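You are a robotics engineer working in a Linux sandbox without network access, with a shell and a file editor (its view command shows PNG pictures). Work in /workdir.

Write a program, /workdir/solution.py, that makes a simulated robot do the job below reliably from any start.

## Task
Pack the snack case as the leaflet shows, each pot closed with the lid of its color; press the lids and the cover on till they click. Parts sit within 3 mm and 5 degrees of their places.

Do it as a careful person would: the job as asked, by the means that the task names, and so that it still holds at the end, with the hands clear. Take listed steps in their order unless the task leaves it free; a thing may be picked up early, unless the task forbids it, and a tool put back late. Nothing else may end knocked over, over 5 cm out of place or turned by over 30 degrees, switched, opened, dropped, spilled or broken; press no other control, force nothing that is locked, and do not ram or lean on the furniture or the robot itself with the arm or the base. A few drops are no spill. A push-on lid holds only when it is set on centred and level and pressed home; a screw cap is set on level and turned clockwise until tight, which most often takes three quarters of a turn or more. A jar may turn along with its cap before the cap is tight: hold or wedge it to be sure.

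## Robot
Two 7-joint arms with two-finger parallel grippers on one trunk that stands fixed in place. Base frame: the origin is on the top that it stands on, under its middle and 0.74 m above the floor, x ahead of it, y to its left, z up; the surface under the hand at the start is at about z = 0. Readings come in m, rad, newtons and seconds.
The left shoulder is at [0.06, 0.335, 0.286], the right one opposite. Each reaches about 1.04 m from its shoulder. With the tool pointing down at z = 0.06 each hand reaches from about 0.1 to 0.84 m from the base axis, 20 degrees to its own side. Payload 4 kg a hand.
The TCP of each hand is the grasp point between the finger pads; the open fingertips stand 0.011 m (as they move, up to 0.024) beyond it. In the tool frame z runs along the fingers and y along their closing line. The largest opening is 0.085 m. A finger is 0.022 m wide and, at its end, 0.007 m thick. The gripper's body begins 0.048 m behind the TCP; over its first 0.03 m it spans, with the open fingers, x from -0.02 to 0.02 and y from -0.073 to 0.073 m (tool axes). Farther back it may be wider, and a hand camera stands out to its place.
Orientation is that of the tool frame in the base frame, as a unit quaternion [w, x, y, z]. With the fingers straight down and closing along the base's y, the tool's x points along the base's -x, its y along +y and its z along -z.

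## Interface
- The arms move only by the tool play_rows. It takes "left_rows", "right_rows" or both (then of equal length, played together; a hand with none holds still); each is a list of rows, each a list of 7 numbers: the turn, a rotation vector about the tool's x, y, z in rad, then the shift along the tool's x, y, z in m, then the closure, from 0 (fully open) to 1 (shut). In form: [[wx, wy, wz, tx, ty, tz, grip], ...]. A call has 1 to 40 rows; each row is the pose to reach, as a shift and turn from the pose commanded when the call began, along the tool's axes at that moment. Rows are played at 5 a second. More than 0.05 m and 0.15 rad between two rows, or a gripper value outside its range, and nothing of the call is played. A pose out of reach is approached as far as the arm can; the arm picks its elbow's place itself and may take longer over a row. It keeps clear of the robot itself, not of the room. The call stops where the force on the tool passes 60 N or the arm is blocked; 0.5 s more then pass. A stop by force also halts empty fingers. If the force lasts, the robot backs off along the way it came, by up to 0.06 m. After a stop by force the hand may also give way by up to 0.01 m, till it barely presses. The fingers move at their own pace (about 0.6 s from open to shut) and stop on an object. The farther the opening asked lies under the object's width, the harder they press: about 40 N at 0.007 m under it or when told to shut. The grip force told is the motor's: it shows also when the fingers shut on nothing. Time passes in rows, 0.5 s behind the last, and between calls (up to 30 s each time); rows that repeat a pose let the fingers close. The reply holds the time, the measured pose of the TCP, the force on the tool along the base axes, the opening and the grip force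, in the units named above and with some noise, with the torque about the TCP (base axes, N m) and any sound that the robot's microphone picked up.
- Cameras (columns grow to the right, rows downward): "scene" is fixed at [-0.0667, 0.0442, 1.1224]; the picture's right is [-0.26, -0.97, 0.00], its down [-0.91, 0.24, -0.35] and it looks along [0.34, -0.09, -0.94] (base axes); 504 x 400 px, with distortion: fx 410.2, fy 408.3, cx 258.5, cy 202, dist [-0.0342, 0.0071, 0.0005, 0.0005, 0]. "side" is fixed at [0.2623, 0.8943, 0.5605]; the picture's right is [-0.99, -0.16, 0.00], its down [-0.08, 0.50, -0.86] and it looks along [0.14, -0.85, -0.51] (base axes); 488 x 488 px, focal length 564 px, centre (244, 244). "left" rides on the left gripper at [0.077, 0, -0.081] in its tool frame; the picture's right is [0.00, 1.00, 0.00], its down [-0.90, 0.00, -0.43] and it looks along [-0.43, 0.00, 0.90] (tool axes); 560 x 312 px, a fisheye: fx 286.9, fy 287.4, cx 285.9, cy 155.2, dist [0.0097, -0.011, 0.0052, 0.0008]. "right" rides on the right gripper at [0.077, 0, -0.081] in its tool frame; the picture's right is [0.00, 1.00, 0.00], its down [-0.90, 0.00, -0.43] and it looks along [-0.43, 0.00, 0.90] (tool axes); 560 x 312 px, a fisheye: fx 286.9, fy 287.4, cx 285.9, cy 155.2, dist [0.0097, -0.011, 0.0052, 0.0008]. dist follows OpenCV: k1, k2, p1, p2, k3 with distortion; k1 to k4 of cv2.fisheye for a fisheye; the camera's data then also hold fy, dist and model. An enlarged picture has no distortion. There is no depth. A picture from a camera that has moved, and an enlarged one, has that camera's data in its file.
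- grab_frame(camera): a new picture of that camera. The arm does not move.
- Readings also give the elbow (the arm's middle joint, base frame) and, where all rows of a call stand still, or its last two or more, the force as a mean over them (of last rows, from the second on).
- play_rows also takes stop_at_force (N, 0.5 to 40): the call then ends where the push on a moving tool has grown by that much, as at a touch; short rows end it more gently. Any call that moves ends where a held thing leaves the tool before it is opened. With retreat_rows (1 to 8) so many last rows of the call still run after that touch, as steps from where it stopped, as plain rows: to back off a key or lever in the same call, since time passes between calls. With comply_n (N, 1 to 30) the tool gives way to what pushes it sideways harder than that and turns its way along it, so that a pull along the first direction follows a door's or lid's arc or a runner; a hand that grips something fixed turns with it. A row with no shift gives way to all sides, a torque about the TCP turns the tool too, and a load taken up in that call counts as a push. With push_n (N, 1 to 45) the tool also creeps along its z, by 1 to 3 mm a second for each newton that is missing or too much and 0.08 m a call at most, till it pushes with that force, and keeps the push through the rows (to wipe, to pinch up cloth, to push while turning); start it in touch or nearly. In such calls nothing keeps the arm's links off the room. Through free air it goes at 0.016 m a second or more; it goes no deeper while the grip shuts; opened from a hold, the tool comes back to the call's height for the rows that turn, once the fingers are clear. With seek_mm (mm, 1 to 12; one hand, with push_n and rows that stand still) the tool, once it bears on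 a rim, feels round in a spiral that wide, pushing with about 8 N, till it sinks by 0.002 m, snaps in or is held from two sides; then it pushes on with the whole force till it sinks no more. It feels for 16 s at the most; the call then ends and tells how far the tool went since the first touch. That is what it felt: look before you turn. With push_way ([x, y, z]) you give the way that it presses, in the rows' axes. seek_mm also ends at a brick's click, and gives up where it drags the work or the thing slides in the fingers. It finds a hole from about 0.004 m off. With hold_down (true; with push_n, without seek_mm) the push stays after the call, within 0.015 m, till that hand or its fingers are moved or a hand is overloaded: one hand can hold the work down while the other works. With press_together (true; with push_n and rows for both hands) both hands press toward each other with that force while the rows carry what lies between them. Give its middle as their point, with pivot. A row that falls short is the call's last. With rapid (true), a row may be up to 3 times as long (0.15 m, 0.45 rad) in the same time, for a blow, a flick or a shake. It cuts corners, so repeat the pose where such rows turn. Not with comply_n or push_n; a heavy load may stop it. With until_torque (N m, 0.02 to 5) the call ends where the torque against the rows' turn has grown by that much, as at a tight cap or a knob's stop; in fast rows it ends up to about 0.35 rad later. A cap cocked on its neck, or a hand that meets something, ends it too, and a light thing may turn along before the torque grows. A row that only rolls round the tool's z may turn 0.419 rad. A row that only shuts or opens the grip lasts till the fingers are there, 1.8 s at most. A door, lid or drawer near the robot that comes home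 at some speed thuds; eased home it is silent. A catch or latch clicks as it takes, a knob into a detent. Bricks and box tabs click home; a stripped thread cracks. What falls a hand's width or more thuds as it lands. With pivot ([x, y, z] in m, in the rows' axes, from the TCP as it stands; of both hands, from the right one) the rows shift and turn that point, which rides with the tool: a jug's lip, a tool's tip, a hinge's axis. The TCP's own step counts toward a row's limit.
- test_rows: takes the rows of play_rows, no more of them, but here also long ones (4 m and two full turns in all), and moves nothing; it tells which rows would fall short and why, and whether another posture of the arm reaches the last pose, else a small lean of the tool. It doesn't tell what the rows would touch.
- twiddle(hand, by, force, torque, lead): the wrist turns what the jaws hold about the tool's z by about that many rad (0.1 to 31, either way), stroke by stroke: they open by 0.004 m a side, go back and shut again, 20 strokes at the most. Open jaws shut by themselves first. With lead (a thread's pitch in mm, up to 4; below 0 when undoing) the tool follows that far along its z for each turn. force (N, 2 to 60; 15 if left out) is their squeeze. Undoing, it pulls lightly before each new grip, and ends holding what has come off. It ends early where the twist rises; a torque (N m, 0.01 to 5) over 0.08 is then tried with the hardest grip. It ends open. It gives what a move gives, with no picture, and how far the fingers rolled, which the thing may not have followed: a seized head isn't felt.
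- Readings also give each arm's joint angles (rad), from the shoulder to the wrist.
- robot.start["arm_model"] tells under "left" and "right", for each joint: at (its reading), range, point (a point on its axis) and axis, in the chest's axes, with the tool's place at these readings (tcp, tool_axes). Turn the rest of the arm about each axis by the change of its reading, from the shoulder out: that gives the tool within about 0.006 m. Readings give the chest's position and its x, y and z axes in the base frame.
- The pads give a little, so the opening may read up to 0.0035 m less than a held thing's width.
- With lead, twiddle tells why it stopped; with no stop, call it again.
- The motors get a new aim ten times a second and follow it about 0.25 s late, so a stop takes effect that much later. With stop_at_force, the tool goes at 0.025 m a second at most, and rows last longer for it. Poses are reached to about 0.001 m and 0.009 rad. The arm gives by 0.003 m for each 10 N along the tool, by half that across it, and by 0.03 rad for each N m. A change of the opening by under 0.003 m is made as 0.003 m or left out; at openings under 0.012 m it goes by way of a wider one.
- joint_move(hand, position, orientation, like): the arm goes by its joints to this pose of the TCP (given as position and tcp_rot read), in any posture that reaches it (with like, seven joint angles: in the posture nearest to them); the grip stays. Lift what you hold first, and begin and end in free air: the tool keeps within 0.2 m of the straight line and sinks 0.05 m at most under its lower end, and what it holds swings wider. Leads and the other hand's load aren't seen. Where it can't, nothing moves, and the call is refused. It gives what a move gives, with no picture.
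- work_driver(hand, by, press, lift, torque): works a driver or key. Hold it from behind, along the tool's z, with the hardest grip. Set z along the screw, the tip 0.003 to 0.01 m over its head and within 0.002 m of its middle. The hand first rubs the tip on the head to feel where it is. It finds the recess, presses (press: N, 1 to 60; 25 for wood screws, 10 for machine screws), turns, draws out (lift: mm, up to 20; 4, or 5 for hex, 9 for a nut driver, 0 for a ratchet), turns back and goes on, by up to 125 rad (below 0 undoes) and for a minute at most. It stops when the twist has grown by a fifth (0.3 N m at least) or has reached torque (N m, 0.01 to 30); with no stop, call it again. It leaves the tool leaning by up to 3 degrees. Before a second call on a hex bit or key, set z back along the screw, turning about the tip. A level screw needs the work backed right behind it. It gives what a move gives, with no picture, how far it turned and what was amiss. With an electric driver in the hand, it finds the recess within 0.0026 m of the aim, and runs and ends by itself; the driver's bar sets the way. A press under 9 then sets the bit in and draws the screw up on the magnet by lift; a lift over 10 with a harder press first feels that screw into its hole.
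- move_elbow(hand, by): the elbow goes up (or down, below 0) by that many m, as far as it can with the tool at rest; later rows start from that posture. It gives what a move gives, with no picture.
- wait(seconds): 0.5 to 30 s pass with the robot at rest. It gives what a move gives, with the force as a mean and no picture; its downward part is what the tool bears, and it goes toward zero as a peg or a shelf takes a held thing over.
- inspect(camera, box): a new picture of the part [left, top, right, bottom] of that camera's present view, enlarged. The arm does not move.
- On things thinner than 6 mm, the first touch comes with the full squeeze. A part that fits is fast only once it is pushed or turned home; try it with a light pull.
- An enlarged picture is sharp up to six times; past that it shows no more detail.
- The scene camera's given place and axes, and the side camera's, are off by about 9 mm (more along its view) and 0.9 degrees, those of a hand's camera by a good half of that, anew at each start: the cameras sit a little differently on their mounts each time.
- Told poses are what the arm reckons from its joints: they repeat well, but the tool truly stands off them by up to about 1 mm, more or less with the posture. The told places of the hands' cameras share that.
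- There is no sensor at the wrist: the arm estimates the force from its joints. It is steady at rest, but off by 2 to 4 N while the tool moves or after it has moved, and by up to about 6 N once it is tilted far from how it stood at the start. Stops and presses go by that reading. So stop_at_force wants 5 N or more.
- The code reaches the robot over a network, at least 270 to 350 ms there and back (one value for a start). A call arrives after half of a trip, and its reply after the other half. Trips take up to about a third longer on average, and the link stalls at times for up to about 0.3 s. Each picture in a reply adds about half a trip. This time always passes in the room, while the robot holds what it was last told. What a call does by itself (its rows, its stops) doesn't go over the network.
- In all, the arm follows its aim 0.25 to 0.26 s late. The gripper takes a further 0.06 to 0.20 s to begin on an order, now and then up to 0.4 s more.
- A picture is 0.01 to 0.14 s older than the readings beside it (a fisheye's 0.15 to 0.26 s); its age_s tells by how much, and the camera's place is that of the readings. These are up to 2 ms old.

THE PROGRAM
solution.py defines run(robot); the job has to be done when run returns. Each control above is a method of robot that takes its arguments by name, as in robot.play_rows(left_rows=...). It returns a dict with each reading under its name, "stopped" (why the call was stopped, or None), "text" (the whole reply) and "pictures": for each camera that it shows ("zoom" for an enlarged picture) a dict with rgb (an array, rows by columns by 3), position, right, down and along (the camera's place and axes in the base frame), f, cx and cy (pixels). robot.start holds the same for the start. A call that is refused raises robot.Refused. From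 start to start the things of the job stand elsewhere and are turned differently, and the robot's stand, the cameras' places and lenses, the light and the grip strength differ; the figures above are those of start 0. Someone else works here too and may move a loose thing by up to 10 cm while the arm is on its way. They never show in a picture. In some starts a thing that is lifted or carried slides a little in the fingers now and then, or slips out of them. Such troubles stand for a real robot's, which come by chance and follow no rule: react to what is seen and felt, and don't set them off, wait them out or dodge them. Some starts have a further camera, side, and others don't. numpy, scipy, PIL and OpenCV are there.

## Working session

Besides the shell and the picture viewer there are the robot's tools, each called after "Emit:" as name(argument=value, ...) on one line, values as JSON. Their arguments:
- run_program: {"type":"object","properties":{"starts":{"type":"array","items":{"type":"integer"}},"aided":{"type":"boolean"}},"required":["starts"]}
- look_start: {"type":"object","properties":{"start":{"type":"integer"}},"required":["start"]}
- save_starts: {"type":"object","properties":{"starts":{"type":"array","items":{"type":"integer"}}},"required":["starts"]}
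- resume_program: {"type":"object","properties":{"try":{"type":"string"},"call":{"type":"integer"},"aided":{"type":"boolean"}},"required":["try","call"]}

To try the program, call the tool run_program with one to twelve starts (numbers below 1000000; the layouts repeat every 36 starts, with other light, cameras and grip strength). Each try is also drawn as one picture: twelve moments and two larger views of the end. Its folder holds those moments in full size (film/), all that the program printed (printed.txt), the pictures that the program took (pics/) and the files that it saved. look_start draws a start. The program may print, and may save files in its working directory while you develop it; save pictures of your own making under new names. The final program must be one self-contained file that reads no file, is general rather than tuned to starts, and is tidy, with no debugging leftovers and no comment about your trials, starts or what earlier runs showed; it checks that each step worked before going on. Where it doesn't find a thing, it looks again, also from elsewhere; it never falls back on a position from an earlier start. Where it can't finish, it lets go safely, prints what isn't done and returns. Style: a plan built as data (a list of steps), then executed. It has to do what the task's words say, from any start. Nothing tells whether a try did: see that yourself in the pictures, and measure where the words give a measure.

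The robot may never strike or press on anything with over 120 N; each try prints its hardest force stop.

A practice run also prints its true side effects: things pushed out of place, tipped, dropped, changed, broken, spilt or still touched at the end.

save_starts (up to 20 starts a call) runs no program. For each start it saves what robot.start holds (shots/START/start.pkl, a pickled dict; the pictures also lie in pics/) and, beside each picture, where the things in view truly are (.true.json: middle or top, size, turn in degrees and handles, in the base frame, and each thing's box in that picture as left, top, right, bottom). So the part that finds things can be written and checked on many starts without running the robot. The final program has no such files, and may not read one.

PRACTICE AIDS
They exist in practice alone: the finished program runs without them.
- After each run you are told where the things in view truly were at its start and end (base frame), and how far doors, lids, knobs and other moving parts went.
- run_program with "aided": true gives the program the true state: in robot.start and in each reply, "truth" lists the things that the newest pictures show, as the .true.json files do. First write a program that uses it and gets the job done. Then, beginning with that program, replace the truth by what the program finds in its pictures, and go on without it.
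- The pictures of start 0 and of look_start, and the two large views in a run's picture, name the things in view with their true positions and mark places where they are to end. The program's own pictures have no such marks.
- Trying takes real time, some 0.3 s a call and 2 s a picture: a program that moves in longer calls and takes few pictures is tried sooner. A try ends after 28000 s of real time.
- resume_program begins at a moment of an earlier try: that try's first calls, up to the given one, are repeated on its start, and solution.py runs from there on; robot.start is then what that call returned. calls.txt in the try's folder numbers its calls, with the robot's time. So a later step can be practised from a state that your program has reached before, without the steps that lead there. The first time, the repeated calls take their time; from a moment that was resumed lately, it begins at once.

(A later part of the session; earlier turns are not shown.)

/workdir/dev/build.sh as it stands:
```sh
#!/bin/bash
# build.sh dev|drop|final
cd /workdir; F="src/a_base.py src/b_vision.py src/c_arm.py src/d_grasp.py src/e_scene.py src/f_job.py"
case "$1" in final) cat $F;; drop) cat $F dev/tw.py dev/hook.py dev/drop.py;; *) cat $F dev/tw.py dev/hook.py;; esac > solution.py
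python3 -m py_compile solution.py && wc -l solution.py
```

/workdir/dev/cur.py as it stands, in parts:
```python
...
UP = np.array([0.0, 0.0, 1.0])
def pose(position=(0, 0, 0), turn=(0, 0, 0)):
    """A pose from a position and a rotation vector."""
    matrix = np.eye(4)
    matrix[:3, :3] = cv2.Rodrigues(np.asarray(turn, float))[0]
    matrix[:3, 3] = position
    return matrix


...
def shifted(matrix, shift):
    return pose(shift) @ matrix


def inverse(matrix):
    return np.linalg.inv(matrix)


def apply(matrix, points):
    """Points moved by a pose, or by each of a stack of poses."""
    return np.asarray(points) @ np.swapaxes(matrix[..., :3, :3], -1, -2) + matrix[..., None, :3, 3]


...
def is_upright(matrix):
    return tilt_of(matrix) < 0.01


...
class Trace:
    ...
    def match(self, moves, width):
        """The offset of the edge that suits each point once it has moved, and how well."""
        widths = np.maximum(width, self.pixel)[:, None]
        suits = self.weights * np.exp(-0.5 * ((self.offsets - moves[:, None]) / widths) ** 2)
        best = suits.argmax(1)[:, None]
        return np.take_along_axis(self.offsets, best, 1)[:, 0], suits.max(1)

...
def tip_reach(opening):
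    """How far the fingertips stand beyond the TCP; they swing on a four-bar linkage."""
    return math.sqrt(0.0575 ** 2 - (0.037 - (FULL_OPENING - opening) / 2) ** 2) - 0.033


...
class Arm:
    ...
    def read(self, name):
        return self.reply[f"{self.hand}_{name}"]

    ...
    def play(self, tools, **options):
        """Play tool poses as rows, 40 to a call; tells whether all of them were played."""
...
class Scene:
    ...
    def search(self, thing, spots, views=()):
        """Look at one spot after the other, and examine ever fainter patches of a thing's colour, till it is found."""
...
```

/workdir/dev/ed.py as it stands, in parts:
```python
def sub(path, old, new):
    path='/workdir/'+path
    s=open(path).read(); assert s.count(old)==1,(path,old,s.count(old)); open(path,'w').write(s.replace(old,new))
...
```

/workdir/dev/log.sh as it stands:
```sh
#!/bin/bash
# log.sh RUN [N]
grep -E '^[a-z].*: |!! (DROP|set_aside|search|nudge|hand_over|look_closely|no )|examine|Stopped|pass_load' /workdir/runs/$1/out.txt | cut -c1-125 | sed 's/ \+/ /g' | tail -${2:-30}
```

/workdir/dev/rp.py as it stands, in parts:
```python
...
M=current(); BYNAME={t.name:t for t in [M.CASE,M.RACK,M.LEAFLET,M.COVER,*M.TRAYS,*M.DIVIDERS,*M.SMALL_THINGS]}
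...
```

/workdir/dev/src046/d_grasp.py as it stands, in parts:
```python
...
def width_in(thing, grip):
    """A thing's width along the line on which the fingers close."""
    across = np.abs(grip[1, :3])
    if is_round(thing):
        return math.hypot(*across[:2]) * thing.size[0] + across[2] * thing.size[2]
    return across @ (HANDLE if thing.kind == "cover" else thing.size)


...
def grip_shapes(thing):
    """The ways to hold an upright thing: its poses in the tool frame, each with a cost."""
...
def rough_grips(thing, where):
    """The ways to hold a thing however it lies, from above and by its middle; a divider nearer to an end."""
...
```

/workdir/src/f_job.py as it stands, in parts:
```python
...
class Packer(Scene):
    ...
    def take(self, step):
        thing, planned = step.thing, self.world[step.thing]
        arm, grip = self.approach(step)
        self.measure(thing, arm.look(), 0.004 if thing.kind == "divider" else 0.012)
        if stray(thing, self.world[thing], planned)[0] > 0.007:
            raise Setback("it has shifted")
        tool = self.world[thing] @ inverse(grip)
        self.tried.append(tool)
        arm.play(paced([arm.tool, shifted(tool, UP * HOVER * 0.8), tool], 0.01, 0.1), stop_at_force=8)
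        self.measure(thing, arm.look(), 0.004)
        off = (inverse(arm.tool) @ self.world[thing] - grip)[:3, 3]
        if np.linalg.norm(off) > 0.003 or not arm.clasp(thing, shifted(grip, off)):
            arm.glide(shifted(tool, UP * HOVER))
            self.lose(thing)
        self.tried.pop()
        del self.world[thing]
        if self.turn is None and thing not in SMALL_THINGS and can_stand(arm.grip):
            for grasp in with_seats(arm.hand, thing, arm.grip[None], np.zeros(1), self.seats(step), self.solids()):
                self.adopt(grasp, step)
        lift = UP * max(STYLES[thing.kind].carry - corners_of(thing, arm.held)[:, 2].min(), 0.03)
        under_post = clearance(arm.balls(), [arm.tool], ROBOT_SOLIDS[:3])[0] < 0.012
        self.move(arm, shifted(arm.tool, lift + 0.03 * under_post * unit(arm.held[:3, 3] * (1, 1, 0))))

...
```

View /workdir/dev/view/m.png

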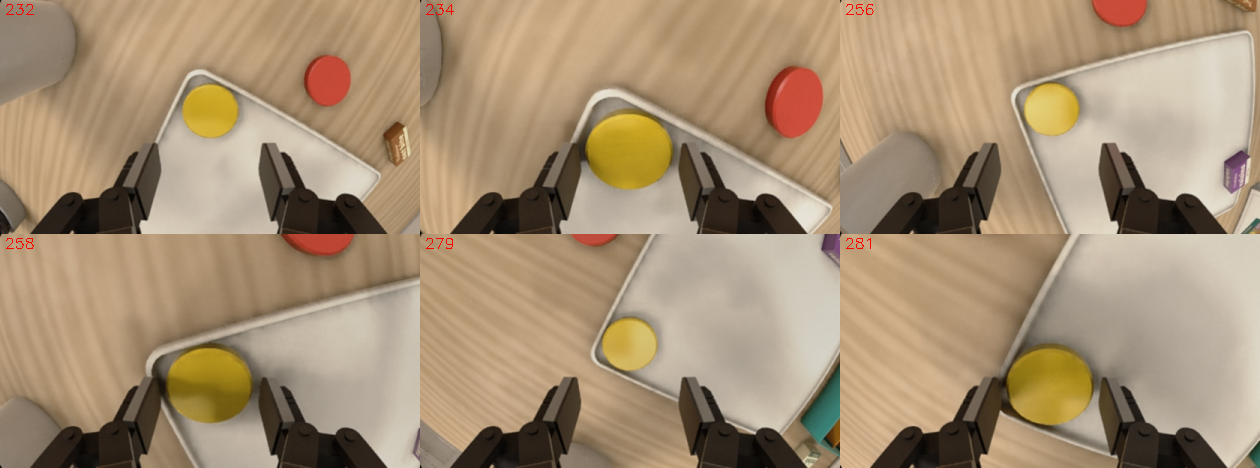

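```bash
cd /workdir && sed -n 33,150p src/d_grasp.py; grep -n "def tip_reach" -A8 src/*.py; grep -n "def hand_balls" -A22 src/c_arm.py; grep -n "def solids_of" -A32 src/*.py
```

```text
@dataclass
class Grasp:
    hand: str
    grip: np.ndarray    # the thing's pose in the tool frame
    seat: np.ndarray    # the pose that the thing is to be brought to; None to set it aside
    cost: float


def grip_width(thing):
    return HANDLE[1] if thing.kind == "cover" else thing.size[1]


def grip_middle(thing):
    return UP * (thing.size[2] - HANDLE[2] / 2 if thing.kind == "cover" else thing.size[2] / 2)


def width_in(thing, grip):
    """A thing's width along the line on which the fingers close."""
    across = np.abs(grip[1, :3])
    if is_round(thing):
        return math.hypot(*across[:2]) * thing.size[0] + across[2] * thing.size[2]
    return across @ (HANDLE if thing.kind == "cover" else thing.size)


def flattened(thing, grip):
    """A thing's pose in the tool frame once the pads have turned it flat between them."""
    across = grip[1, :3]
    nearness = np.abs(across) / np.add(HANDLE if thing is COVER else thing.size, 0.02)     # it tips to a narrow side
    flat = unit(across * ((1, 1, 0) if is_round(thing) else nearness == nearness.max()))
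    return turned(grip, turn_between(flat, across), grip_middle(thing))


def can_stand(grip):
    """Whether the hand can lean far enough to set its load down upright."""
    return tilt_of(grip) > math.pi - 0.8


def grip_shapes(thing):
    """The ways to hold an upright thing: its poses in the tool frame, each with a cost."""
    style, width = STYLES[thing.kind], grip_width(thing)
    yaws = np.arange(24) * math.pi / 12 if is_round(thing) else (0, math.pi)
    shifts = {0.0: 0.0}
    if thing.kind == "divider":
        shifts = {shift: 15 * abs(shift) for shift in np.arange(-6, 7) * 0.01}
    for yaw, lean, shift, depth in itertools.product(yaws, LEANS, shifts, style.depths):
        overlap = thing.size[2] - depth
        if overlap < 0.007 and (abs(lean) > 0.2 or thing.kind != "lid"):
            continue
        low_corner = (math.copysign(PAD_HALF_WIDTH, -lean) if lean else 0, 0, tip_reach(width))
        bite = min(PAD_HALF_WIDTH * math.cos(lean), 0.3 * overlap / max(abs(math.tan(lean)), 1e-9))
        corner_x = math.copysign(bite, lean) if lean else 0
        tool = upright((shift, 0, depth), yaw) @ tool_pose((corner_x, 0, 0), 0, lean) @ pose(-np.array(low_corner))
        yield inverse(tool), style.lean_cost * abs(lean) + 0.5 * (lean < 0) + shifts[shift] + style.depths[depth]


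def rough_grips(thing, where):
    """The ways to hold a thing however it lies, from above and by its middle; a divider nearer to an end."""
    headings = np.arctan2(where[1, :3], where[0, :3])
    yaws = headings[2] + np.arange(72) * math.pi / 36 if is_round(thing) else np.add.outer(
        headings, np.arange(4) * math.pi / 2).ravel()
    shifts = (-0.06, -0.03, 0.03, 0.06) if thing.kind == "divider" else (0,)
    asides = (0, -0.002, 0.002) if is_round(thing) and abs(where[2, 2]) < 0.7 else (0,)     # it rolls into the grip
    widest = 0.03 if thing is COVER else 0.066
    low = max(corners_of(thing, where)[:, 2].min(), 0) + 0.001 * (thing.kind != "divider")
    for yaw, lean, shift, depth in itertools.product(yaws, LEANS, shifts, (0.006, 0.002, -0.002)):
        middle = apply(where, [grip_middle(thing) + (shift, 0, 0)])[0]
        depth = min(depth, (middle[2] - low - PAD_HALF_WIDTH * abs(math.sin(lean))) / math.cos(lean))
        grip = inverse(tool_pose(middle, yaw, lean)) @ where
        flat = flattened(thing, grip)
        askew = np.linalg.norm(turn_of(inverse(grip) @ flat))
        if (askew < 0.3 or not is_round(thing)) and width_in(thing, grip) < widest and depth >= -0.002:
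            turning = math.pi - tilt_of(flat) if can_stand(flat) else 1.5 + 20 * (0.06 - abs(shift)) * bool(shift)
            for aside in asides:
                yield (shifted(grip, (0, aside, tip_reach(width_in(thing, flat)) - depth)),
                       6 * askew + 3 * abs(lean) + 2 * turning - 200 * depth + 500 * abs(aside))


def ease(hand, tools, balls, solids):
    """What it costs a hand to work at these poses; infinite where it cannot."""
    tools = np.asarray(tools)
    spare, twist = posture(hand, tools)
    spare = np.minimum(spare, posture(hand, shifted(tools, UP * HOVER))[0])
    from_end = math.pi - np.abs(twist - math.pi)
    costs = np.full(len(tools), np.inf)
    able = (spare > 0.003) & (from_end > DEAD_TWIST + 0.08)
    if able.any():
        gap = clearance(balls, tools[able], solids)
        body_gap = clearance(balls, tools[able], ROBOT_SOLIDS)
        sight_gap = clearance(SIGHT_LINE, tools[able], ROBOT_SOLIDS[:3])
        cost = (400 * np.maximum(0.004 - gap, 0) + 20 * np.maximum(0.02 - gap, 0)
                + 60 * np.maximum(0.025 - body_gap, 0) + 30 * np.maximum(0.025 - spare[able], 0)
                + 100 * np.maximum(0.025 - sight_gap, 0) + np.maximum(0.7 - from_end[able], 0))
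        costs[able] = np.where((gap > 0.0005) & (body_gap > 0.003), cost, np.inf)
    return costs


def leaving_balls(thing):
    return hand_balls(grip_width(thing) + 2 * STYLES[thing.kind].gaps[1])


def with_seats(hand, thing, grips, costs, seats, solids):
    """Grips as grasps, each with the seat that is easiest for it, if there are seats."""
    grips, costs = grips[np.isfinite(costs)], costs[np.isfinite(costs)]
    if not (seats and len(grips)):
        return [Grasp(hand, grip, None, cost) for grip, cost in zip(grips, costs)]
    totals = costs + np.array([ease(hand, seat @ inverse(grips), leaving_balls(thing), solids) for seat in seats])
    return [Grasp(hand, grip, seats[best], cost)
            for grip, best, cost in zip(grips, totals.argmin(0), totals.min(0)) if np.isfinite(cost)]


def grasps(thing, where, seats, solids, gap):
    """All ways for either hand to bring a thing to one of the seats, or just to take it; the best first."""
    shapes = [*(grip_shapes(thing) if is_upright(where) else ()), *(() if seats else rough_grips(thing, where))]
    widths = [math.ceil(width_in(thing, grip) / 0.001 - 0.01) * 0.001 for grip, _ in shapes]
    found = []
    for hand, width in itertools.product(SHOULDERS, set(widths)):
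        grips, costs = map(np.array, zip(*itertools.compress(shapes, np.equal(widths, width))))
        taking = np.vstack([hand_balls(width + 2 * gap), hand_balls(width + 0.001)])
src/c_arm.py:80:def tip_reach(opening):
src/c_arm.py-81-    """How far the fingertips stand beyond the TCP; they swing on a four-bar linkage."""
src/c_arm.py-82-    return math.sqrt(0.0575 ** 2 - (0.037 - (FULL_OPENING - opening) / 2) ** 2) - 0.033
src/c_arm.py-83-
src/c_arm.py-84-
src/c_arm.py-85-def hand_balls(opening):
src/c_arm.py-86-    """Balls (x, y, z, radius in the tool frame) that trace the outside of a hand."""
src/c_arm.py-87-    inner, tip = opening / 2, tip_reach(opening)
src/c_arm.py-88-    finger = [(inner + 0.002, tip - 0.002, 0.009), (inner + 0.005, tip - 0.002, 0.009),
85:def hand_balls(opening):
86-    """Balls (x, y, z, radius in the tool frame) that trace the outside of a hand."""
87-    inner, tip = opening / 2, tip_reach(opening)
88-    finger = [(inner + 0.002, tip - 0.002, 0.009), (inner + 0.005, tip - 0.002, 0.009),
89-              (inner + 0.005, tip - 0.012, 0.009), (inner + 0.005, tip - 0.024, 0.009),
90-              (inner + 0.005, tip - 0.035, 0.009), (inner + 0.011, tip - 0.009, 0.005),
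91-              (inner + 0.011, tip - 0.022, 0.005), (inner + 0.011, tip - 0.035, 0.005)]
92-    finger += [(inner + out, tip - 0.033 - out / 2, 0.012) for out in np.arange(0.014, 0.03, 0.003)]
93-    finger += [(y, z, 0.011) for y, z in np.linspace((inner + 0.03, tip - 0.052), (0.066, -0.072), 5)]
94-    balls = [(along * x, side * y, z, 0.002)
95-             for y, z, x in finger for side in (-1, 1) for along in (-1, -0.5, 0, 0.5, 1)]
96-    balls += [(0, side * 0.018, z, 0.022) for side in (-1, 0, 1) for z in (-0.068, -0.085)]
97-    balls += [(0, 0, -z, 0.044) for z in np.arange(0.125, 0.3, 0.035)] + [(0, 0, -WRIST_TO_TCP, 0.06)]
98-    balls += [(-0.042, 0, -0.09, 0.022), (-0.042, 0, -0.11, 0.022), (0.078, 0, -0.095, 0.026)]
99-    balls += [(0.058, y, -0.15, 0.028) for y in (-0.025, 0, 0.025)]
100-    return np.array(balls)
101-
102-
103-def load_balls(thing, grip):
104-    """Balls that trace a thing held with the pose `grip` in the tool frame."""
105-    counts = [max(2, round(side / 0.015)) for side in thing.size[:2]]
106-    grid = itertools.product(*[np.linspace(-side / 2, side / 2, count)
107-                               for side, count in zip(thing.size, counts)], (0, thing.size[2]))
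src/c_arm.py:31:def solids_of(thing, where):
src/c_arm.py-32-    """The prisms that a thing fills, in the base frame."""
src/c_arm.py-33-    if not is_upright(where):
src/c_arm.py-34-        return box_around(thing, where)
src/c_arm.py-35-    half_x, half_y, height = thing.size[0] / 2, thing.size[1] / 2, thing.size[2]
src/c_arm.py-36-    if thing.kind == "leaflet":
src/c_arm.py-37-        solids = [prism(0, 0.02, (half_x + 0.01, half_y + 0.025), top=height / 2 + 0.065, slope=height / half_y / 2),
src/c_arm.py-38-                  prism(0, half_y + 0.54, (2.0, 0.5), top=2.0)]     # the wall behind it
src/c_arm.py-39-    elif thing.kind == "cover":
src/c_arm.py-40-        solids = [prism(half=(half_x, half_y), top=height - HANDLE[2]),
src/c_arm.py-41-                  prism(half=(HANDLE[0] / 2, HANDLE[1] / 2), top=height)]
src/c_arm.py-42-    elif is_round(thing):
src/c_arm.py-43-        solids = [prism(radius=half_x, top=height)]
src/c_arm.py-44-    else:
src/c_arm.py-45-        solids = [prism(*middle[:2], half[:2], top=height) for middle, half in parts_of(thing)]
src/c_arm.py-46-    solids = np.array(solids)
src/c_arm.py-47-    level = upright(where[:3, 3], yaw_of(where))
src/c_arm.py-48-    solids[:, :2] = apply(level, solids[:, :3])[:, :2]
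src/c_arm.py-49-    solids[:, 2] = yaw_of(where)
src/c_arm.py-50-    solids[:, 6] += where[2, 3]
src/c_arm.py-51-    return solids
src/c_arm.py-52-
src/c_arm.py-53-
src/c_arm.py-54-def gaps_between(balls, tools, solids):
src/c_arm.py-55-    """For each solid and each tool pose, the least gap to the tool's balls (x, y, z, radius)."""
src/c_arm.py-56-    points = apply(np.asarray(tools), balls[:, :3])
src/c_arm.py-57-    gaps = np.ones((len(solids), len(points)))
src/c_arm.py-58-    low, high = points.min((0, 1)) - 0.08, points.max((0, 1)) + 0.08
src/c_arm.py-59-    for index, (x, y, yaw, half_x, half_y, radius, top, slope) in enumerate(solids):
src/c_arm.py-60-        span = math.hypot(half_x, half_y) + radius
src/c_arm.py-61-        if not (low[0] - span < x < high[0] + span and low[1] - span < y < high[1] + span):
src/c_arm.py-62-            continue
src/c_arm.py-63-        dx, dy = points[..., 0] - x, points[..., 1] - y
```

```bash
cd /workdir && python3 - <<'E'
import glob,re
for f in sorted(glob.glob('runs/0[3-5]*/out.txt')):
    cur=None; L=open(f).read().split('\n'); 
    for i,l in enumerate(L):
        m=re.search(r'== (.*)',l)
        if m: cur=m.group(1)
        m=re.search(r'approach (\w+) \[(.*?)\] \[(.*?)\]',l)
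        if m and cur and 'lid' in cur:
            v=[float(x) for x in m.group(3).split()]
            if 27<v[2]<33 and abs(v[0])<5 and abs(v[1])<5:
                nxt=[x for x in L[i+1:i+8] if re.match(r'[a-z].*: ',x)]
                print(f.split('/')[1],cur,m.group(1),m.group(2),v,nxt[:1])
E
```

```text
030_start75 yellow lid right -1.05  0.08 [-1.0, 2.0, 30.0] ['yellow lid: the right arm was held up on its way']
032_start54 yellow lid right -0.79  0.09 [-1.0, 1.0, 30.0] ['yellow lid: the right arm was held up on its way']
032_start69 blue lid left -0.22 -0.   [3.0, -1.0, 29.0] []
032_start74 blue lid right 0.26 0.   [0.0, 0.0, 29.0] ['blue lid: the blue lid is not where it was']
032_start74 blue lid right -2.36  0.   [-0.0, -0.0, 29.0] ['blue lid: the blue lid is not where it was']
032_start74 blue lid right -3.14  0.   [-0.0, 0.0, 29.0] ['blue lid: the right arm was held up on its way']
032_start78 blue lid left 0.78 0.08 [-1.0, -1.0, 30.0] []
033_start110 blue lid right  0.27 -0.   [0.0, 0.0, 29.0] []
033_start111 yellow lid right -1.05  0.08 [-1.0, 2.0, 30.0] []
054_start147 yellow lid right -1.05  0.09 [-1.0, 2.0, 30.0] ['yellow lid: the yellow lid is not where it was']
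054_start147 yellow lid right -1.83  0.09 [0.0, 2.0, 30.0] ['yellow lid: the yellow lid is not where it was']
054_start147 yellow lid right -2.62  0.09 [2.0, 1.0, 30.0] []
```

```bash
cd /workdir/dev && cat > e.py <<'E'
from ed import *
sub('src/d_grasp.py','''def can_stand(grip):''','''def is_shallow(thing, grip):
    """Whether the fingertips only just reach down the sides of an upright thing."""
    return tip_reach(width_in(thing, grip)) - apply(grip, [UP * thing.size[2]])[0, 2] < 0.004


def can_stand(grip):''')
sub('src/f_job.py','''        tool = self.world[thing] @ inverse(grip)
        self.tried.append(tool)
        arm.play(''','''        if is_upright(planned) and is_shallow(thing, grip):
            grip = shifted(grip, -UP * 0.0018)      # the fingers may as well rest on the rim that is in their way
        tool = self.world[thing] @ inverse(grip)
        self.tried.append(tool)
        arm.play(''')
E
python3 e.py && python3 - <<'E'
from rp import *
for th in [*M.SMALL_THINGS,M.COVER,*M.DIVIDERS]:
    G=[g for g,_ in M.grip_shapes(th)]; R=[g for g,_ in M.rough_grips(th,M.pose((0.3,0,0)))]
    print(th.name,sum(M.is_shallow(th,g) for g in G),len(G),sum(M.is_shallow(th,g) for g in R),len(R))
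E
cd ..; dev/build.sh dev
```

```text
blue pot 0 1632 0 3672
yellow pot 0 1632 0 3672
red pot 0 1632 0 3672
blue lid 120 528 1224 2808
yellow lid 120 528 1224 2808
red lid 120 528 1224 2808
oat bite pack 4 136 0 612
cracker pack 0 170 0 612
raisin box 0 136 0 612
cover 0 34 0 306
long divider 174 884 252 1224
first short divider 174 884 252 1224
second short divider 174 884 252 1224
2310 solution.py
```

```bash
cd /workdir/dev && cat > e.py <<'E'
from ed import *
sub('src/d_grasp.py','''def is_shallow(thing, grip):
    """Whether the fingertips only just reach down the sides of an upright thing."""
    return tip_reach(width_in(thing, grip)) - apply(grip, [UP * thing.size[2]])[0, 2] < 0.004
''','''def overlap_of(thing, grip):
    """How far the fingertips reach down the sides of an upright thing."""
    return tip_reach(width_in(thing, grip)) - apply(grip, [UP * thing.size[2]])[0, 2]
''')
sub('src/f_job.py','''if is_upright(planned) and is_shallow(thing, grip):''','''if thing.kind == "lid" and is_upright(planned) and overlap_of(thing, grip) < 0.004:''')
E
python3 e.py; cd ..; dev/build.sh dev
```

```text
2310 solution.py
```

Emit:
run_program(starts=[147,111,75,3,74,110,54,69,78], aided=true)

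```text
start 147: the program ran to its end; ended at 761 s after 427 calls; force stops 0; side effects: none; picture: runs/056_start147/film.png
truly, at the start (base frame, m): snack case middle [0.355, -0.04, 0.028], turned -90.0 degrees; long divider middle [0.303, -0.33, 0.03], turned -87.0 degrees; short divider middle [0.263, -0.332, 0.03], turned -87.0 degrees; short divider middle [0.223, -0.334, 0.03], turned -87.0 degrees; red dip pot middle [0.365, 0.25, 0.023], turned -88.0 degrees; yellow dip pot middle [0.102, 0.139, 0.018], turned 2.0 degrees; blue dip pot middle [0.362, 0.335, 0.023], turned -88.0 degrees; raisin box middle [0.48, 0.206, 0.016], turned 101.0 degrees; mini cracker pack middle [0.23, -0.004, 0.015], turned 96.0 degrees; oat bite pack middle [0.483, 0.438, 0.01], turned 158.0 degrees; red dip pot lid middle [0.337, 0.438, 0.006], turned 22.0 degrees; yellow dip pot lid middle [0.254, 0.356, 0.011], turned -136.0 degrees; blue dip pot lid middle [0.335, 0.174, 0.011], turned 127.0 degrees; snack case cover middle [0.411, -0.323, 0.02], turned -87.0 degrees; leaflet middle [0.641, -0.079, 0.133], turned -91.0 degrees; white tray middle [0.365, 0.25, 0.006], turned -88.0 degrees
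truly, at the end (base frame, m): snack case middle [0.355, -0.04, 0.028], turned -90.0 degrees; long divider middle [0.355, -0.04, 0.027], turned -90.0 degrees; short divider middle [0.356, 0.0, 0.027], turned 0.0 degrees; short divider middle [0.355, -0.08, 0.027], turned 0.0 degrees; red dip pot middle [0.397, 0.039, 0.024], turned -58.0 degrees; yellow dip pot middle [0.316, -0.04, 0.024], turned -28.0 degrees; blue dip pot middle [0.395, -0.121, 0.024], turned 108.0 degrees; raisin box middle [0.314, 0.041, 0.017], turned -90.0 degrees; mini cracker pack middle [0.396, -0.04, 0.021], turned -90.0 degrees; oat bite pack middle [0.315, -0.121, 0.016], turned -90.0 degrees; red dip pot lid middle [0.397, 0.039, 0.041], turned 81.0 degrees; yellow dip pot lid middle [0.316, -0.04, 0.041], turned 43.0 degrees; blue dip pot lid middle [0.395, -0.121, 0.041], turned 37.0 degrees; snack case cover middle [0.355, -0.04, 0.063], turned -90.0 degrees; white tray middle [0.347, -0.327, 0.012], turned -87.0 degrees
 real 938

start 111: the program ran to its end; ended at 838 s after 452 calls; force stops 0; side effects: none; picture: runs/056_start111/film.png
truly, at the start (base frame, m): snack case middle [0.355, -0.04, 0.028], turned -90.0 degrees; long divider middle [0.303, -0.33, 0.03], turned -87.0 degrees; short divider middle [0.263, -0.332, 0.03], turned -87.0 degrees; short divider middle [0.223, -0.334, 0.03], turned -87.0 degrees; red dip pot middle [0.365, 0.25, 0.023], turned -88.0 degrees; yellow dip pot middle [0.102, 0.139, 0.018], turned 2.0 degrees; blue dip pot middle [0.362, 0.335, 0.023], turned -88.0 degrees; raisin box middle [0.48, 0.206, 0.016], turned 101.0 degrees; mini cracker pack middle [0.23, -0.004, 0.015], turned 96.0 degrees; oat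 bite pack middle [0.483, 0.438, 0.01], turned 158.0 degrees; red dip pot lid middle [0.337, 0.438, 0.006], turned 22.0 degrees; yellow dip pot lid middle [0.254, 0.356, 0.011], turned -136.0 degrees; blue dip pot lid middle [0.335, 0.174, 0.011], turned 127.0 degrees; snack case cover middle [0.411, -0.323, 0.02], turned -87.0 degrees; leaflet middle [0.641, -0.079, 0.133], turned -91.0 degrees; white tray middle [0.365, 0.25, 0.006], turned -88.0 degrees
truly, at the end (base frame, m): snack case middle [0.355, -0.04, 0.028], turned -90.0 degrees; long divider middle [0.355, -0.04, 0.027], turned -90.0 degrees; short divider middle [0.356, 0.0, 0.027], turned 0.0 degrees; short divider middle [0.356, -0.08, 0.027], turned 180.0 degrees; red dip pot middle [0.396, 0.041, 0.024], turned -133.0 degrees; yellow dip pot middle [0.314, -0.04, 0.024], turned -27.0 degrees; blue dip pot middle [0.395, -0.12, 0.024], turned 107.0 degrees; raisin box middle [0.316, 0.04, 0.017], turned -90.0 degrees; mini cracker pack middle [0.397, -0.041, 0.021], turned -90.0 degrees; oat bite pack middle [0.314, -0.121, 0.016], turned -91.0 degrees; red dip pot lid middle [0.396, 0.041, 0.041], turned 171.0 degrees; yellow dip pot lid middle [0.314, -0.04, 0.041], turned 59.0 degrees; blue dip pot lid middle [0.395, -0.12, 0.041], turned 53.0 degrees; snack case cover middle [0.355, -0.04, 0.063], turned -90.0 degrees; white tray middle [0.347, -0.327, 0.012], turned -87.0 degrees
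 real 1013

start 75: the program ran to its end; ended at 776 s after 442 calls; force stops 0; side effects: none; picture: runs/056_start75/film.png
truly, at the start (base frame, m): snack case middle [0.355, -0.04, 0.028], turned -90.0 degrees; long divider middle [0.303, -0.329, 0.03], turned -87.0 degrees; short divider middle [0.263, -0.332, 0.03], turned -87.0 degrees; short divider middle [0.223, -0.334, 0.03], turned -87.0 degrees; red dip pot middle [0.365, 0.25, 0.023], turned -88.0 degrees; yellow dip pot middle [0.102, 0.14, 0.018], turned 2.0 degrees; blue dip pot middle [0.362, 0.335, 0.023], turned -88.0 degrees; raisin box middle [0.48, 0.206, 0.016], turned 101.0 degrees; mini cracker pack middle [0.23, -0.004, 0.015], turned 96.0 degrees; oat bite pack middle [0.483, 0.438, 0.01], turned 158.0 degrees; red dip pot lid middle [0.336, 0.438, 0.006], turned 22.0 degrees; yellow dip pot lid middle [0.254, 0.356, 0.011], turned -136.0 degrees; blue dip pot lid middle [0.334, 0.174, 0.011], turned 127.0 degrees; snack case cover middle [0.411, -0.323, 0.02], turned -87.0 degrees; leaflet middle [0.641, -0.079, 0.133], turned -91.0 degrees; white tray middle [0.348, -0.327, 0.012], turned -87.0 degrees
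truly, at the end (base frame, m): snack case middle [0.355, -0.04, 0.028], turned -90.0 degrees; long divider middle [0.355, -0.041, 0.027], turned -90.0 degrees; short divider middle [0.355, -0.081, 0.027], turned -180.0 degrees; short divider middle [0.354, -0.001, 0.027], turned 180.0 degrees; red dip pot middle [0.395, 0.04, 0.024], turned -43.0 degrees; yellow dip pot middle [0.315, -0.041, 0.024], turned 77.0 degrees; blue dip pot middle [0.395, -0.123, 0.024], turned -13.0 degrees; raisin box middle [0.314, 0.041, 0.017], turned -91.0 degrees; mini cracker pack middle [0.395, -0.04, 0.021], turned -91.0 degrees; oat bite pack middle [0.314, -0.121, 0.016], turned -90.0 degrees; red dip pot lid middle [0.395, 0.04, 0.041], turned -8.0 degrees; yellow dip pot lid middle [0.315, -0.041, 0.041], turned 57.0 degrees; blue dip pot lid middle [0.395, -0.123, 0.041], turned -128.0 degrees; snack case cover middle [0.355, -0.04, 0.063], turned -90.0 degrees; white tray middle [0.348, -0.327, 0.012], turned -87.0 degrees
 real 982

start 3: the program ran to its end; ended at 755 s after 411 calls; force stops 1, the hardest at 60 N; side effects: none; picture: runs/056_start3/film.png
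truly, at the start (base frame, m): snack case middle [0.355, -0.04, 0.028], turned -90.0 degrees; long divider middle [0.303, -0.329, 0.03], turned -87.0 degrees; short divider middle [0.263, -0.332, 0.03], turned -87.0 degrees; short divider middle [0.223, -0.334, 0.03], turned -87.0 degrees; red dip pot middle [0.365, 0.25, 0.023], turned -88.0 degrees; yellow dip pot middle [0.102, 0.14, 0.018], turned 2.0 degrees; blue dip pot middle [0.362, 0.335, 0.023], turned -88.0 degrees; raisin box middle [0.48, 0.206, 0.016], turned 101.0 degrees; mini cracker pack middle [0.23, -0.004, 0.015], turned 96.0 degrees; oat bite pack middle [0.483, 0.438, 0.01], turned 158.0 degrees; red dip pot lid middle [0.336, 0.438, 0.006], turned 22.0 degrees; yellow dip pot lid middle [0.254, 0.356, 0.011], turned -136.0 degrees; blue dip pot lid middle [0.334, 0.174, 0.011], turned 127.0 degrees; snack case cover middle [0.411, -0.323, 0.02], turned -87.0 degrees; leaflet middle [0.641, -0.079, 0.133], turned -91.0 degrees; white tray middle [0.365, 0.25, 0.006], turned -88.0 degrees
truly, at the end (base frame, m): snack case middle [0.355, -0.04, 0.028], turned -90.0 degrees; long divider middle [0.355, -0.04, 0.027], turned -90.0 degrees; short divider middle [0.356, -0.08, 0.027], turned 180.0 degrees; short divider middle [0.356, 0.0, 0.027], turned 0.0 degrees; red dip pot middle [0.396, 0.041, 0.024], turned -42.0 degrees; yellow dip pot middle [0.314, -0.041, 0.024], turned 166.0 degrees; blue dip pot middle [0.396, -0.122, 0.024], turned 122.0 degrees; raisin box middle [0.315, 0.04, 0.017], turned -90.0 degrees; mini cracker pack middle [0.396, -0.041, 0.021], turned -90.0 degrees; oat bite pack middle [0.315, -0.121, 0.016], turned -90.0 degrees; red dip pot lid middle [0.396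, 0.041, 0.041], turned 85.0 degrees; yellow dip pot lid middle [0.314, -0.041, 0.041], turned -123.0 degrees; blue dip pot lid middle [0.396, -0.122, 0.041], turned 128.0 degrees; snack case cover middle [0.355, -0.04, 0.063], turned -90.0 degrees; white tray middle [0.348, -0.327, 0.012], turned -87.0 degrees
 real 916

start 74: the program ran to its end; ended at 819 s after 457 calls; force stops 0; side effects: none; picture: runs/056_start74/film.png
truly, at the start (base frame, m): snack case middle [0.355, -0.04, 0.028], turned -90.0 degrees; long divider middle [0.295, -0.346, 0.03], turned -96.0 degrees; short divider middle [0.255, -0.342, 0.03], turned -96.0 degrees; short divider middle [0.215, -0.338, 0.03], turned -96.0 degrees; red dip pot middle [0.331, 0.25, 0.023], turned -91.0 degrees; yellow dip pot middle [0.213, -0.019, 0.018], turned -82.0 degrees; blue dip pot middle [0.376, 0.333, 0.023], turned -132.0 degrees; raisin box middle [0.496, 0.022, 0.011], turned 81.0 degrees; mini cracker pack middle [0.503, 0.338, 0.015], turned -62.0 degrees; oat bite pack middle [0.603, 0.43, 0.01], turned -32.0 degrees; red dip pot lid middle [0.166, 0.271, 0.006], turned 122.0 degrees; yellow dip pot lid middle [0.41, 0.241, 0.011], turned 158.0 degrees; blue dip pot lid middle [0.22, 0.141, 0.011], turned 131.0 degrees; snack case cover middle [0.403, -0.357, 0.02], turned -96.0 degrees; leaflet middle [0.64, -0.062, 0.133], turned -89.0 degrees; white tray middle [0.331, 0.25, 0.006], turned -91.0 degrees
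truly, at the end (base frame, m): snack case middle [0.355, -0.04, 0.028], turned -90.0 degrees; long divider middle [0.355, -0.04, 0.027], turned -90.0 degrees; short divider middle [0.356, 0.0, 0.027], turned 180.0 degrees; short divider middle [0.356, -0.081, 0.027], turned -180.0 degrees; red dip pot middle [0.396, 0.04, 0.024], turned -136.0 degrees; yellow dip pot middle [0.315, -0.041, 0.024], turned -98.0 degrees; blue dip pot middle [0.396, -0.121, 0.024], turned 78.0 degrees; raisin box middle [0.315, 0.041, 0.017], turned -90.0 degrees; mini cracker pack middle [0.396, -0.04, 0.021], turned -90.0 degrees; oat bite pack middle [0.315, -0.121, 0.016], turned -90.0 degrees; red dip pot lid middle [0.396, 0.04, 0.041], turned 64.0 degrees; yellow dip pot lid middle [0.315, -0.041, 0.041], turned -172.0 degrees; blue dip pot lid middle [0.396, -0.121, 0.041], turned 72.0 degrees; snack case cover middle [0.355, -0.04, 0.063], turned -90.0 degrees; white tray middle [0.339, -0.35, 0.012], turned -96.0 degrees
 real 990

start 110: the program ran to its end; ended at 772 s after 433 calls; force stops 0; side effects: none; picture: runs/056_start110/film.png
truly, at the start (base frame, m): snack case middle [0.355, -0.04, 0.028], turned -90.0 degrees; long divider middle [0.295, -0.346, 0.03], turned -96.0 degrees; short divider middle [0.255, -0.342, 0.03], turned -96.0 degrees; short divider middle [0.215, -0.338, 0.03], turned -96.0 degrees; red dip pot middle [0.331, 0.251, 0.023], turned -91.0 degrees; yellow dip pot middle [0.213, -0.019, 0.018], turned -82.0 degrees; blue dip pot middle [0.376, 0.333, 0.023], turned -132.0 degrees; raisin box middle [0.496, 0.022, 0.011], turned 81.0 degrees; mini cracker pack middle [0.503, 0.338, 0.015], turned -62.0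 degrees; oat bite pack middle [0.603, 0.43, 0.01], turned -32.0 degrees; red dip pot lid middle [0.166, 0.271, 0.006], turned 122.0 degrees; yellow dip pot lid middle [0.41, 0.242, 0.011], turned 158.0 degrees; blue dip pot lid middle [0.22, 0.141, 0.011], turned 131.0 degrees; snack case cover middle [0.403, -0.357, 0.02], turned -96.0 degrees; leaflet middle [0.64, -0.062, 0.133], turned -89.0 degrees; white tray middle [0.331, 0.251, 0.006], turned -91.0 degrees
truly, at the end (base frame, m): snack case middle [0.355, -0.04, 0.028], turned -90.0 degrees; long divider middle [0.355, -0.04, 0.027], turned -90.0 degrees; short divider middle [0.355, 0.0, 0.027], turned -180.0 degrees; short divider middle [0.356, -0.08, 0.027], turned 0.0 degrees; red dip pot middle [0.395, 0.041, 0.024], turned -50.0 degrees; yellow dip pot middle [0.313, -0.04, 0.024], turned 129.0 degrees; blue dip pot middle [0.395, -0.12, 0.024], turned 77.0 degrees; raisin box middle [0.315, 0.041, 0.017], turned -90.0 degrees; mini cracker pack middle [0.395, -0.04, 0.021], turned -90.0 degrees; oat bite pack middle [0.314, -0.121, 0.016], turned -90.0 degrees; red dip pot lid middle [0.395, 0.041, 0.041], turned 62.0 degrees; yellow dip pot lid middle [0.313, -0.04, 0.041], turned 8.0 degrees; blue dip pot lid middle [0.395, -0.12, 0.041], turned 71.0 degrees; snack case cover middle [0.355, -0.04, 0.063], turned -90.0 degrees; white tray middle [0.339, -0.35, 0.012], turned -96.0 degrees
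 real 963

start 54: the program ran to its end; ended at 927 s after 490 calls; force stops 0; side effects: none; picture: runs/056_start54/film.png
truly, at the start (base frame, m): snack case middle [0.382, -0.182, 0.028], turned -88.0 degrees; long divider middle [0.3, -0.476, 0.03], turned -90.0 degrees; short divider middle [0.26, -0.476, 0.03], turned -90.0 degrees; short divider middle [0.22, -0.476, 0.03], turned -90.0 degrees; red dip pot middle [0.345, 0.105, 0.023], turned -90.0 degrees; yellow dip pot middle [0.216, -0.171, 0.018], turned 88.0 degrees; blue dip pot middle [0.094, 0.045, 0.018], turned 76.0 degrees; raisin box middle [0.25, 0.128, 0.016], turned 90.0 degrees; mini cracker pack middle [0.357, 0.017, 0.02], turned -162.0 degrees; oat bite pack middle [0.521, 0.056, 0.01], turned 29.0 degrees; red dip pot lid middle [0.235, 0.015, 0.011], turned -56.0 degrees; yellow dip pot lid middle [0.098, 0.169, 0.006], turned -114.0 degrees; blue dip pot lid middle [0.424, 0.118, 0.011], turned -25.0 degrees; snack case cover middle [0.409, -0.476, 0.02], turned -90.0 degrees; white tray middle [0.345, -0.476, 0.012], turned -90.0 degrees; leaflet middle [0.639, -0.202, 0.133], turned -93.0 degrees
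truly, at the end (base frame, m): snack case middle [0.382, -0.182, 0.028], turned -88.0 degrees; long divider middle [0.382, -0.182, 0.027], turned -88.0 degrees; short divider middle [0.381, -0.142, 0.027], turned -178.0 degrees; short divider middle [0.384, -0.222, 0.027], turned 2.0 degrees; red dip pot middle [0.419, -0.1, 0.024], turned -57.0 degrees; yellow dip pot middle [0.342, -0.183, 0.024], turned 59.0 degrees; blue dip pot middle [0.426, -0.261, 0.024], turned 168.0 degrees; raisin box middle [0.339, -0.103, 0.017], turned -88.0 degrees; mini cracker pack middle [0.423, -0.181, 0.021], turned -88.0 degrees; oat bite pack middle [0.345, -0.264, 0.016], turned -88.0 degrees; red dip pot lid middle [0.419, -0.1, 0.041], turned -88.0 degrees; yellow dip pot lid middle [0.342, -0.183, 0.041], turned -156.0 degrees; blue dip pot lid middle [0.426, -0.261, 0.041], turned -64.0 degrees; snack case cover middle [0.382, -0.182, 0.063], turned -88.0 degrees; white tray middle [0.345, -0.476, 0.012], turned -90.0 degrees
 real 1068

start 69: the program ran to its end; ended at 926 s after 514 calls; force stops 0; side effects: none; picture: runs/056_start69/film.png
truly, at the start (base frame, m): snack case middle [0.309, -0.037, 0.028], turned -92.0 degrees; long divider middle [0.25, -0.343, 0.03], turned -85.0 degrees; short divider middle [0.21, -0.346, 0.03], turned -85.0 degrees; short divider middle [0.17, -0.35, 0.03], turned -85.0 degrees; red dip pot middle [0.295, 0.255, 0.023], turned -90.0 degrees; yellow dip pot middle [0.295, 0.17, 0.023], turned -90.0 degrees; blue dip pot middle [0.199, 0.173, 0.023], turned 50.0 degrees; raisin box middle [0.041, 0.133, 0.011], turned -106.0 degrees; mini cracker pack middle [0.231, 0.258, 0.02], turned -174.0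 degrees; oat bite pack middle [0.376, 0.174, 0.015], turned 23.0 degrees; red dip pot lid middle [0.314, 0.352, 0.011], turned -161.0 degrees; yellow dip pot lid middle [0.164, 0.042, 0.006], turned 96.0 degrees; blue dip pot lid middle [0.134, -0.045, 0.006], turned 75.0 degrees; snack case cover middle [0.358, -0.333, 0.02], turned -85.0 degrees; leaflet middle [0.585, -0.037, 0.133], turned -89.0 degrees; white tray middle [0.295, 0.255, 0.006], turned -90.0 degrees
truly, at the end (base frame, m): snack case middle [0.309, -0.036, 0.028], turned -92.0 degrees; long divider middle [0.309, -0.036, 0.027], turned -92.0 degrees; short divider middle [0.311, 0.003, 0.027], turned -2.0 degrees; short divider middle [0.308, -0.076, 0.027], turned -2.0 degrees; red dip pot middle [0.351, 0.042, 0.024], turned -62.0 degrees; yellow dip pot middle [0.271, -0.036, 0.024], turned -148.0 degrees; blue dip pot middle [0.347, -0.117, 0.024], turned 3.0 degrees; raisin box middle [0.271, 0.045, 0.017], turned -92.0 degrees; mini cracker pack middle [0.35, -0.038, 0.021], turned -92.0 degrees; oat bite pack middle [0.266, -0.116, 0.016], turned -91.0 degrees; red dip pot lid middle [0.351, 0.042, 0.041], turned -117.0 degrees; yellow dip pot lid middle [0.271, -0.036, 0.041], turned 50.0 degrees; blue dip pot lid middle [0.347, -0.117, 0.041], turned 104.0 degrees; snack case cover middle [0.309, -0.036, 0.063], turned -92.0 degrees; white tray middle [0.294, -0.339, 0.012], turned -85.0 degrees
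 real 1121

start 78: the program ran to its end; ended at 955 s after 523 calls; force stops 0; side effects: none; picture: runs/056_start78/film.png
truly, at the start (base frame, m): snack case middle [0.348, -0.017, 0.028], turned -91.0 degrees; long divider middle [0.306, -0.305, 0.03], turned -88.0 degrees; short divider middle [0.266, -0.306, 0.03], turned -88.0 degrees; short divider middle [0.226, -0.307, 0.03], turned -88.0 degrees; red dip pot middle [0.346, 0.302, 0.023], turned -90.0 degrees; yellow dip pot middle [0.145, 0.231, 0.018], turned 178.0 degrees; blue dip pot middle [0.346, 0.387, 0.023], turned -90.0 degrees; raisin box middle [0.573, 0.291, 0.011], turned 112.0 degrees; mini cracker pack middle [0.068, 0.223, 0.015], turned 70.0 degrees; oat bite pack middle [0.46, 0.517, 0.01], turned -137.0 degrees; red dip pot lid middle [0.142, 0.427, 0.006], turned 2.0 degrees; yellow dip pot lid middle [0.446, 0.379, 0.011], turned -33.0 degrees; blue dip pot lid middle [0.147, -0.095, 0.006], turned -53.0 degrees; snack case cover middle [0.415, -0.302, 0.02], turned -88.0 degrees; white tray middle [0.346, 0.302, 0.006], turned -90.0 degrees; leaflet middle [0.635, 0.01, 0.133], turned -90.0 degrees
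truly, at the end (base frame, m): snack case middle [0.349, -0.017, 0.028], turned -92.0 degrees; long divider middle [0.349, -0.018, 0.027], turned -92.0 degrees; short divider middle [0.348, -0.057, 0.027], turned 178.0 degrees; short divider middle [0.35, 0.023, 0.027], turned -1.0 degrees; red dip pot middle [0.392, 0.063, 0.024], turned -108.0 degrees; yellow dip pot middle [0.308, -0.016, 0.024], turned 131.0 degrees; blue dip pot middle [0.387, -0.099, 0.024], turned 88.0 degrees; raisin box middle [0.31, 0.064, 0.017], turned -91.0 degrees; mini cracker pack middle [0.39, -0.018, 0.021], turned -91.0 degrees; oat bite pack middle [0.306, -0.096, 0.016], turned -91.0 degrees; red dip pot lid middle [0.392, 0.063, 0.041], turned 179.0 degrees; yellow dip pot lid middle [0.308, -0.016, 0.041], turned -80.0 degrees; blue dip pot lid middle [0.387, -0.099, 0.041], turned 174.0 degrees; snack case cover middle [0.349, -0.017, 0.063], turned -91.0 degrees; white tray middle [0.35, -0.304, 0.012], turned -88.0 degrees
 real 1106
```

```bash
cd /workdir && python3 dev/fin.py '056_*'; for d in runs/056_*; do echo "# $d"; bash dev/log.sh $(basename $d) 12; done; python3 - <<'E'
import glob,re
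for f in sorted(glob.glob('runs/056*/out.txt')):
    cur=None; L=open(f).read().split('\n'); 
    for i,l in enumerate(L):
        m=re.search(r'== (.*)',l)
        if m: cur=m.group(1)
        m=re.search(r'approach (\w+) \[(.*?)\] \[(.*?)\]',l)
        if m and cur and 'lid' in cur:
            v=[float(x) for x in m.group(3).split()]
            if 27<v[2]<33 and abs(v[0])<5 and abs(v[1])<5:
                nxt=[x for x in L[i+1:i+8] if re.match(r'[a-z].*: ',x)]
                print(f.split('/')[1],cur,m.group(1),m.group(2),v,nxt[:1])
E
grep -n -B8 -A4 "60 N\|passed" runs/056_start3/out.txt | cut -c1-150 | head -50
```

```text
056_start110  0.6 1.6 0.7 L L L 0.8 0.4 0.7 0.0
056_start111  0.6 0.6 0.8 L L L 0.8 1.9 1.5 0.0
056_start147  0.7 1.4 2.1 L L L 0.7 0.6 0.8 0.0
056_start3  1.7 1.2 0.8 L L L 0.7 1.2 0.6 0.0
056_start54  0.8 0.6 0.6 L L L 0.6 0.7 0.2 0.0
056_start69  0.9 2.8 1.5 L L L 1.1 0.9 0.9 0.0
056_start74  0.8 1.1 0.7 L L L 0.7 0.6 0.7 0.0
056_start75  2.6 1.1 0.6 L L L 0.8 0.4 0.8 0.0
056_start78  0.5 0.7 1.1 L L L 0.2 0.7 1.6 0.0
mean [0.3 0.1] sd [0.65, 0.71]
# runs/056_start110
[51] 88s !! search blue lid
# runs/056_start111
raisin box: the raisin box is not where it was
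 [386] examine !! raisin box True [0.459 0.283 0.005] e(-0.3,-0.4,0.0,0.1) tilt 0/0 
# runs/056_start147
# runs/056_start3
[51] 88s !! search second short divider
raisin box: something is in its way
 [367] examine !! raisin box True [0.315 0.039 0.006] e(-0.0,-0.8,0.0,-0.5) tilt 0/0 
# runs/056_start54
[51] 94s !! search first short divider
[54] 100s !! search second short divider
[57] 106s !! search red lid
 [72] examine !! red lid True [0.234 0.015 0.005] e(-1.0,0.3,-0.5,0.0) tilt 0/0 
blue lid: the blue lid is not where it was
 [273] examine !! blue lid True [0.407 0.205 0.005] e(-0.1,0.2,-0.5,0.0) tilt 0/0 
# runs/056_start69
[51] 92s !! search second short divider
second short divider: it has slipped out
 [134] examine !! second short divider True [ 0.266 -0.269 0.017] e(-0.2,0.7,-0.6,0.2) tilt 89/90 
[144] 284s !! hand_over left tilt 1.57
 [157] pass_load True widths 0.0538 0.0031 di88/118
 [299] has_settled !! no 4.2 2.0 !!e(-3.4,3.5,-3.5,0.0) tilt 0/0 li10/86 li17/86
cover: it has slipped out
 [470] examine !! cover True [ 0.357 -0.33 0.005] e(-0.4,0.2,0.0,0.7) tilt 0/0 
# runs/056_start74
[52] 100s !! search blue lid
# runs/056_start75
# runs/056_start78
[51] 89s !! search yellow pot
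[54] 104s !! search oat bite pack
oat bite pack: it has slipped out
 [339] examine !! oat bite pack True [0.471 0.29 0.005] !!e(-2.0,0.1,-4.0,-0.2) tilt 0/19 
raisin box: the raisin box is not where it was
 [435] examine !! raisin box True [0.639 0.279 0. ] e(-0.2,-0.5,0.0,0.4) tilt 0/0 
cover: it has slipped out
 [479] examine !! cover True [ 0.415 -0.302 0.005] e(1.1,0.4,0.0,0.3) tilt 0/0 
056_start110 blue lid right 0.26 0.   [0.0, 0.0, 29.0] []
056_start111 yellow lid right -1.05  0.08 [-1.0, 2.0, 30.0] []
056_start147 yellow lid right -0.78  0.09 [-1.0, 1.0, 30.0] []
056_start3 yellow lid right -1.05  0.09 [-1.0, 2.0, 30.0] []
056_start74 blue lid right  0.26 -0.   [0.0, 0.0, 29.0] []
056_start75 yellow lid right -1.04  0.08 [-1.0, 2.0, 30.0] []
136-  [340] measure e(-0.0,-1.7,-0.0,-0.6) tilt 0/0 pa45/74 pa44/74
137-  [340] check stray 0.5 0.0 e(-0.6,0.5,-0.0,-0.3) tilt 0/0 pa45/74 pa44/74
138-[340] 621s == raisin box
139-  [342] approach left [1.77 0.  ] [-0.  0. 36.] 
140-  [343] measure e(1.6,-0.3,0.0,-0.2) tilt 0/0 pa53/78 pa53/78
141-  [345] measure e(1.4,0.3,0.0,-0.2) tilt 0/0 pa55/112 pa55/112
142-  [352] aim_camera True right [0.44 0.   0.24] [ 2.88 -0.5 ] 
143-  [353] measure_load 0.8 64.6 e(-0.1,-0.5,1.2,0.1) tilt 1/1 ca59/320 ca59/320 pa44/83 pa44/84
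144:   [354] stopped in row 13 (left hand): the force on the tool passed its limit at 60 N (the readings are from
145-raisin box: something is in its way
146-[354] 653s !! regroup ca59/320 ca59/320 pa44/83 pa44/84
147-  [360] aim_camera True left [0.32 0.04 0.14] [-1.57 -0.05] 
148-  [363] aim_camera True left [0.31 0.04 0.14] [ 0.79 -0.05] 
```

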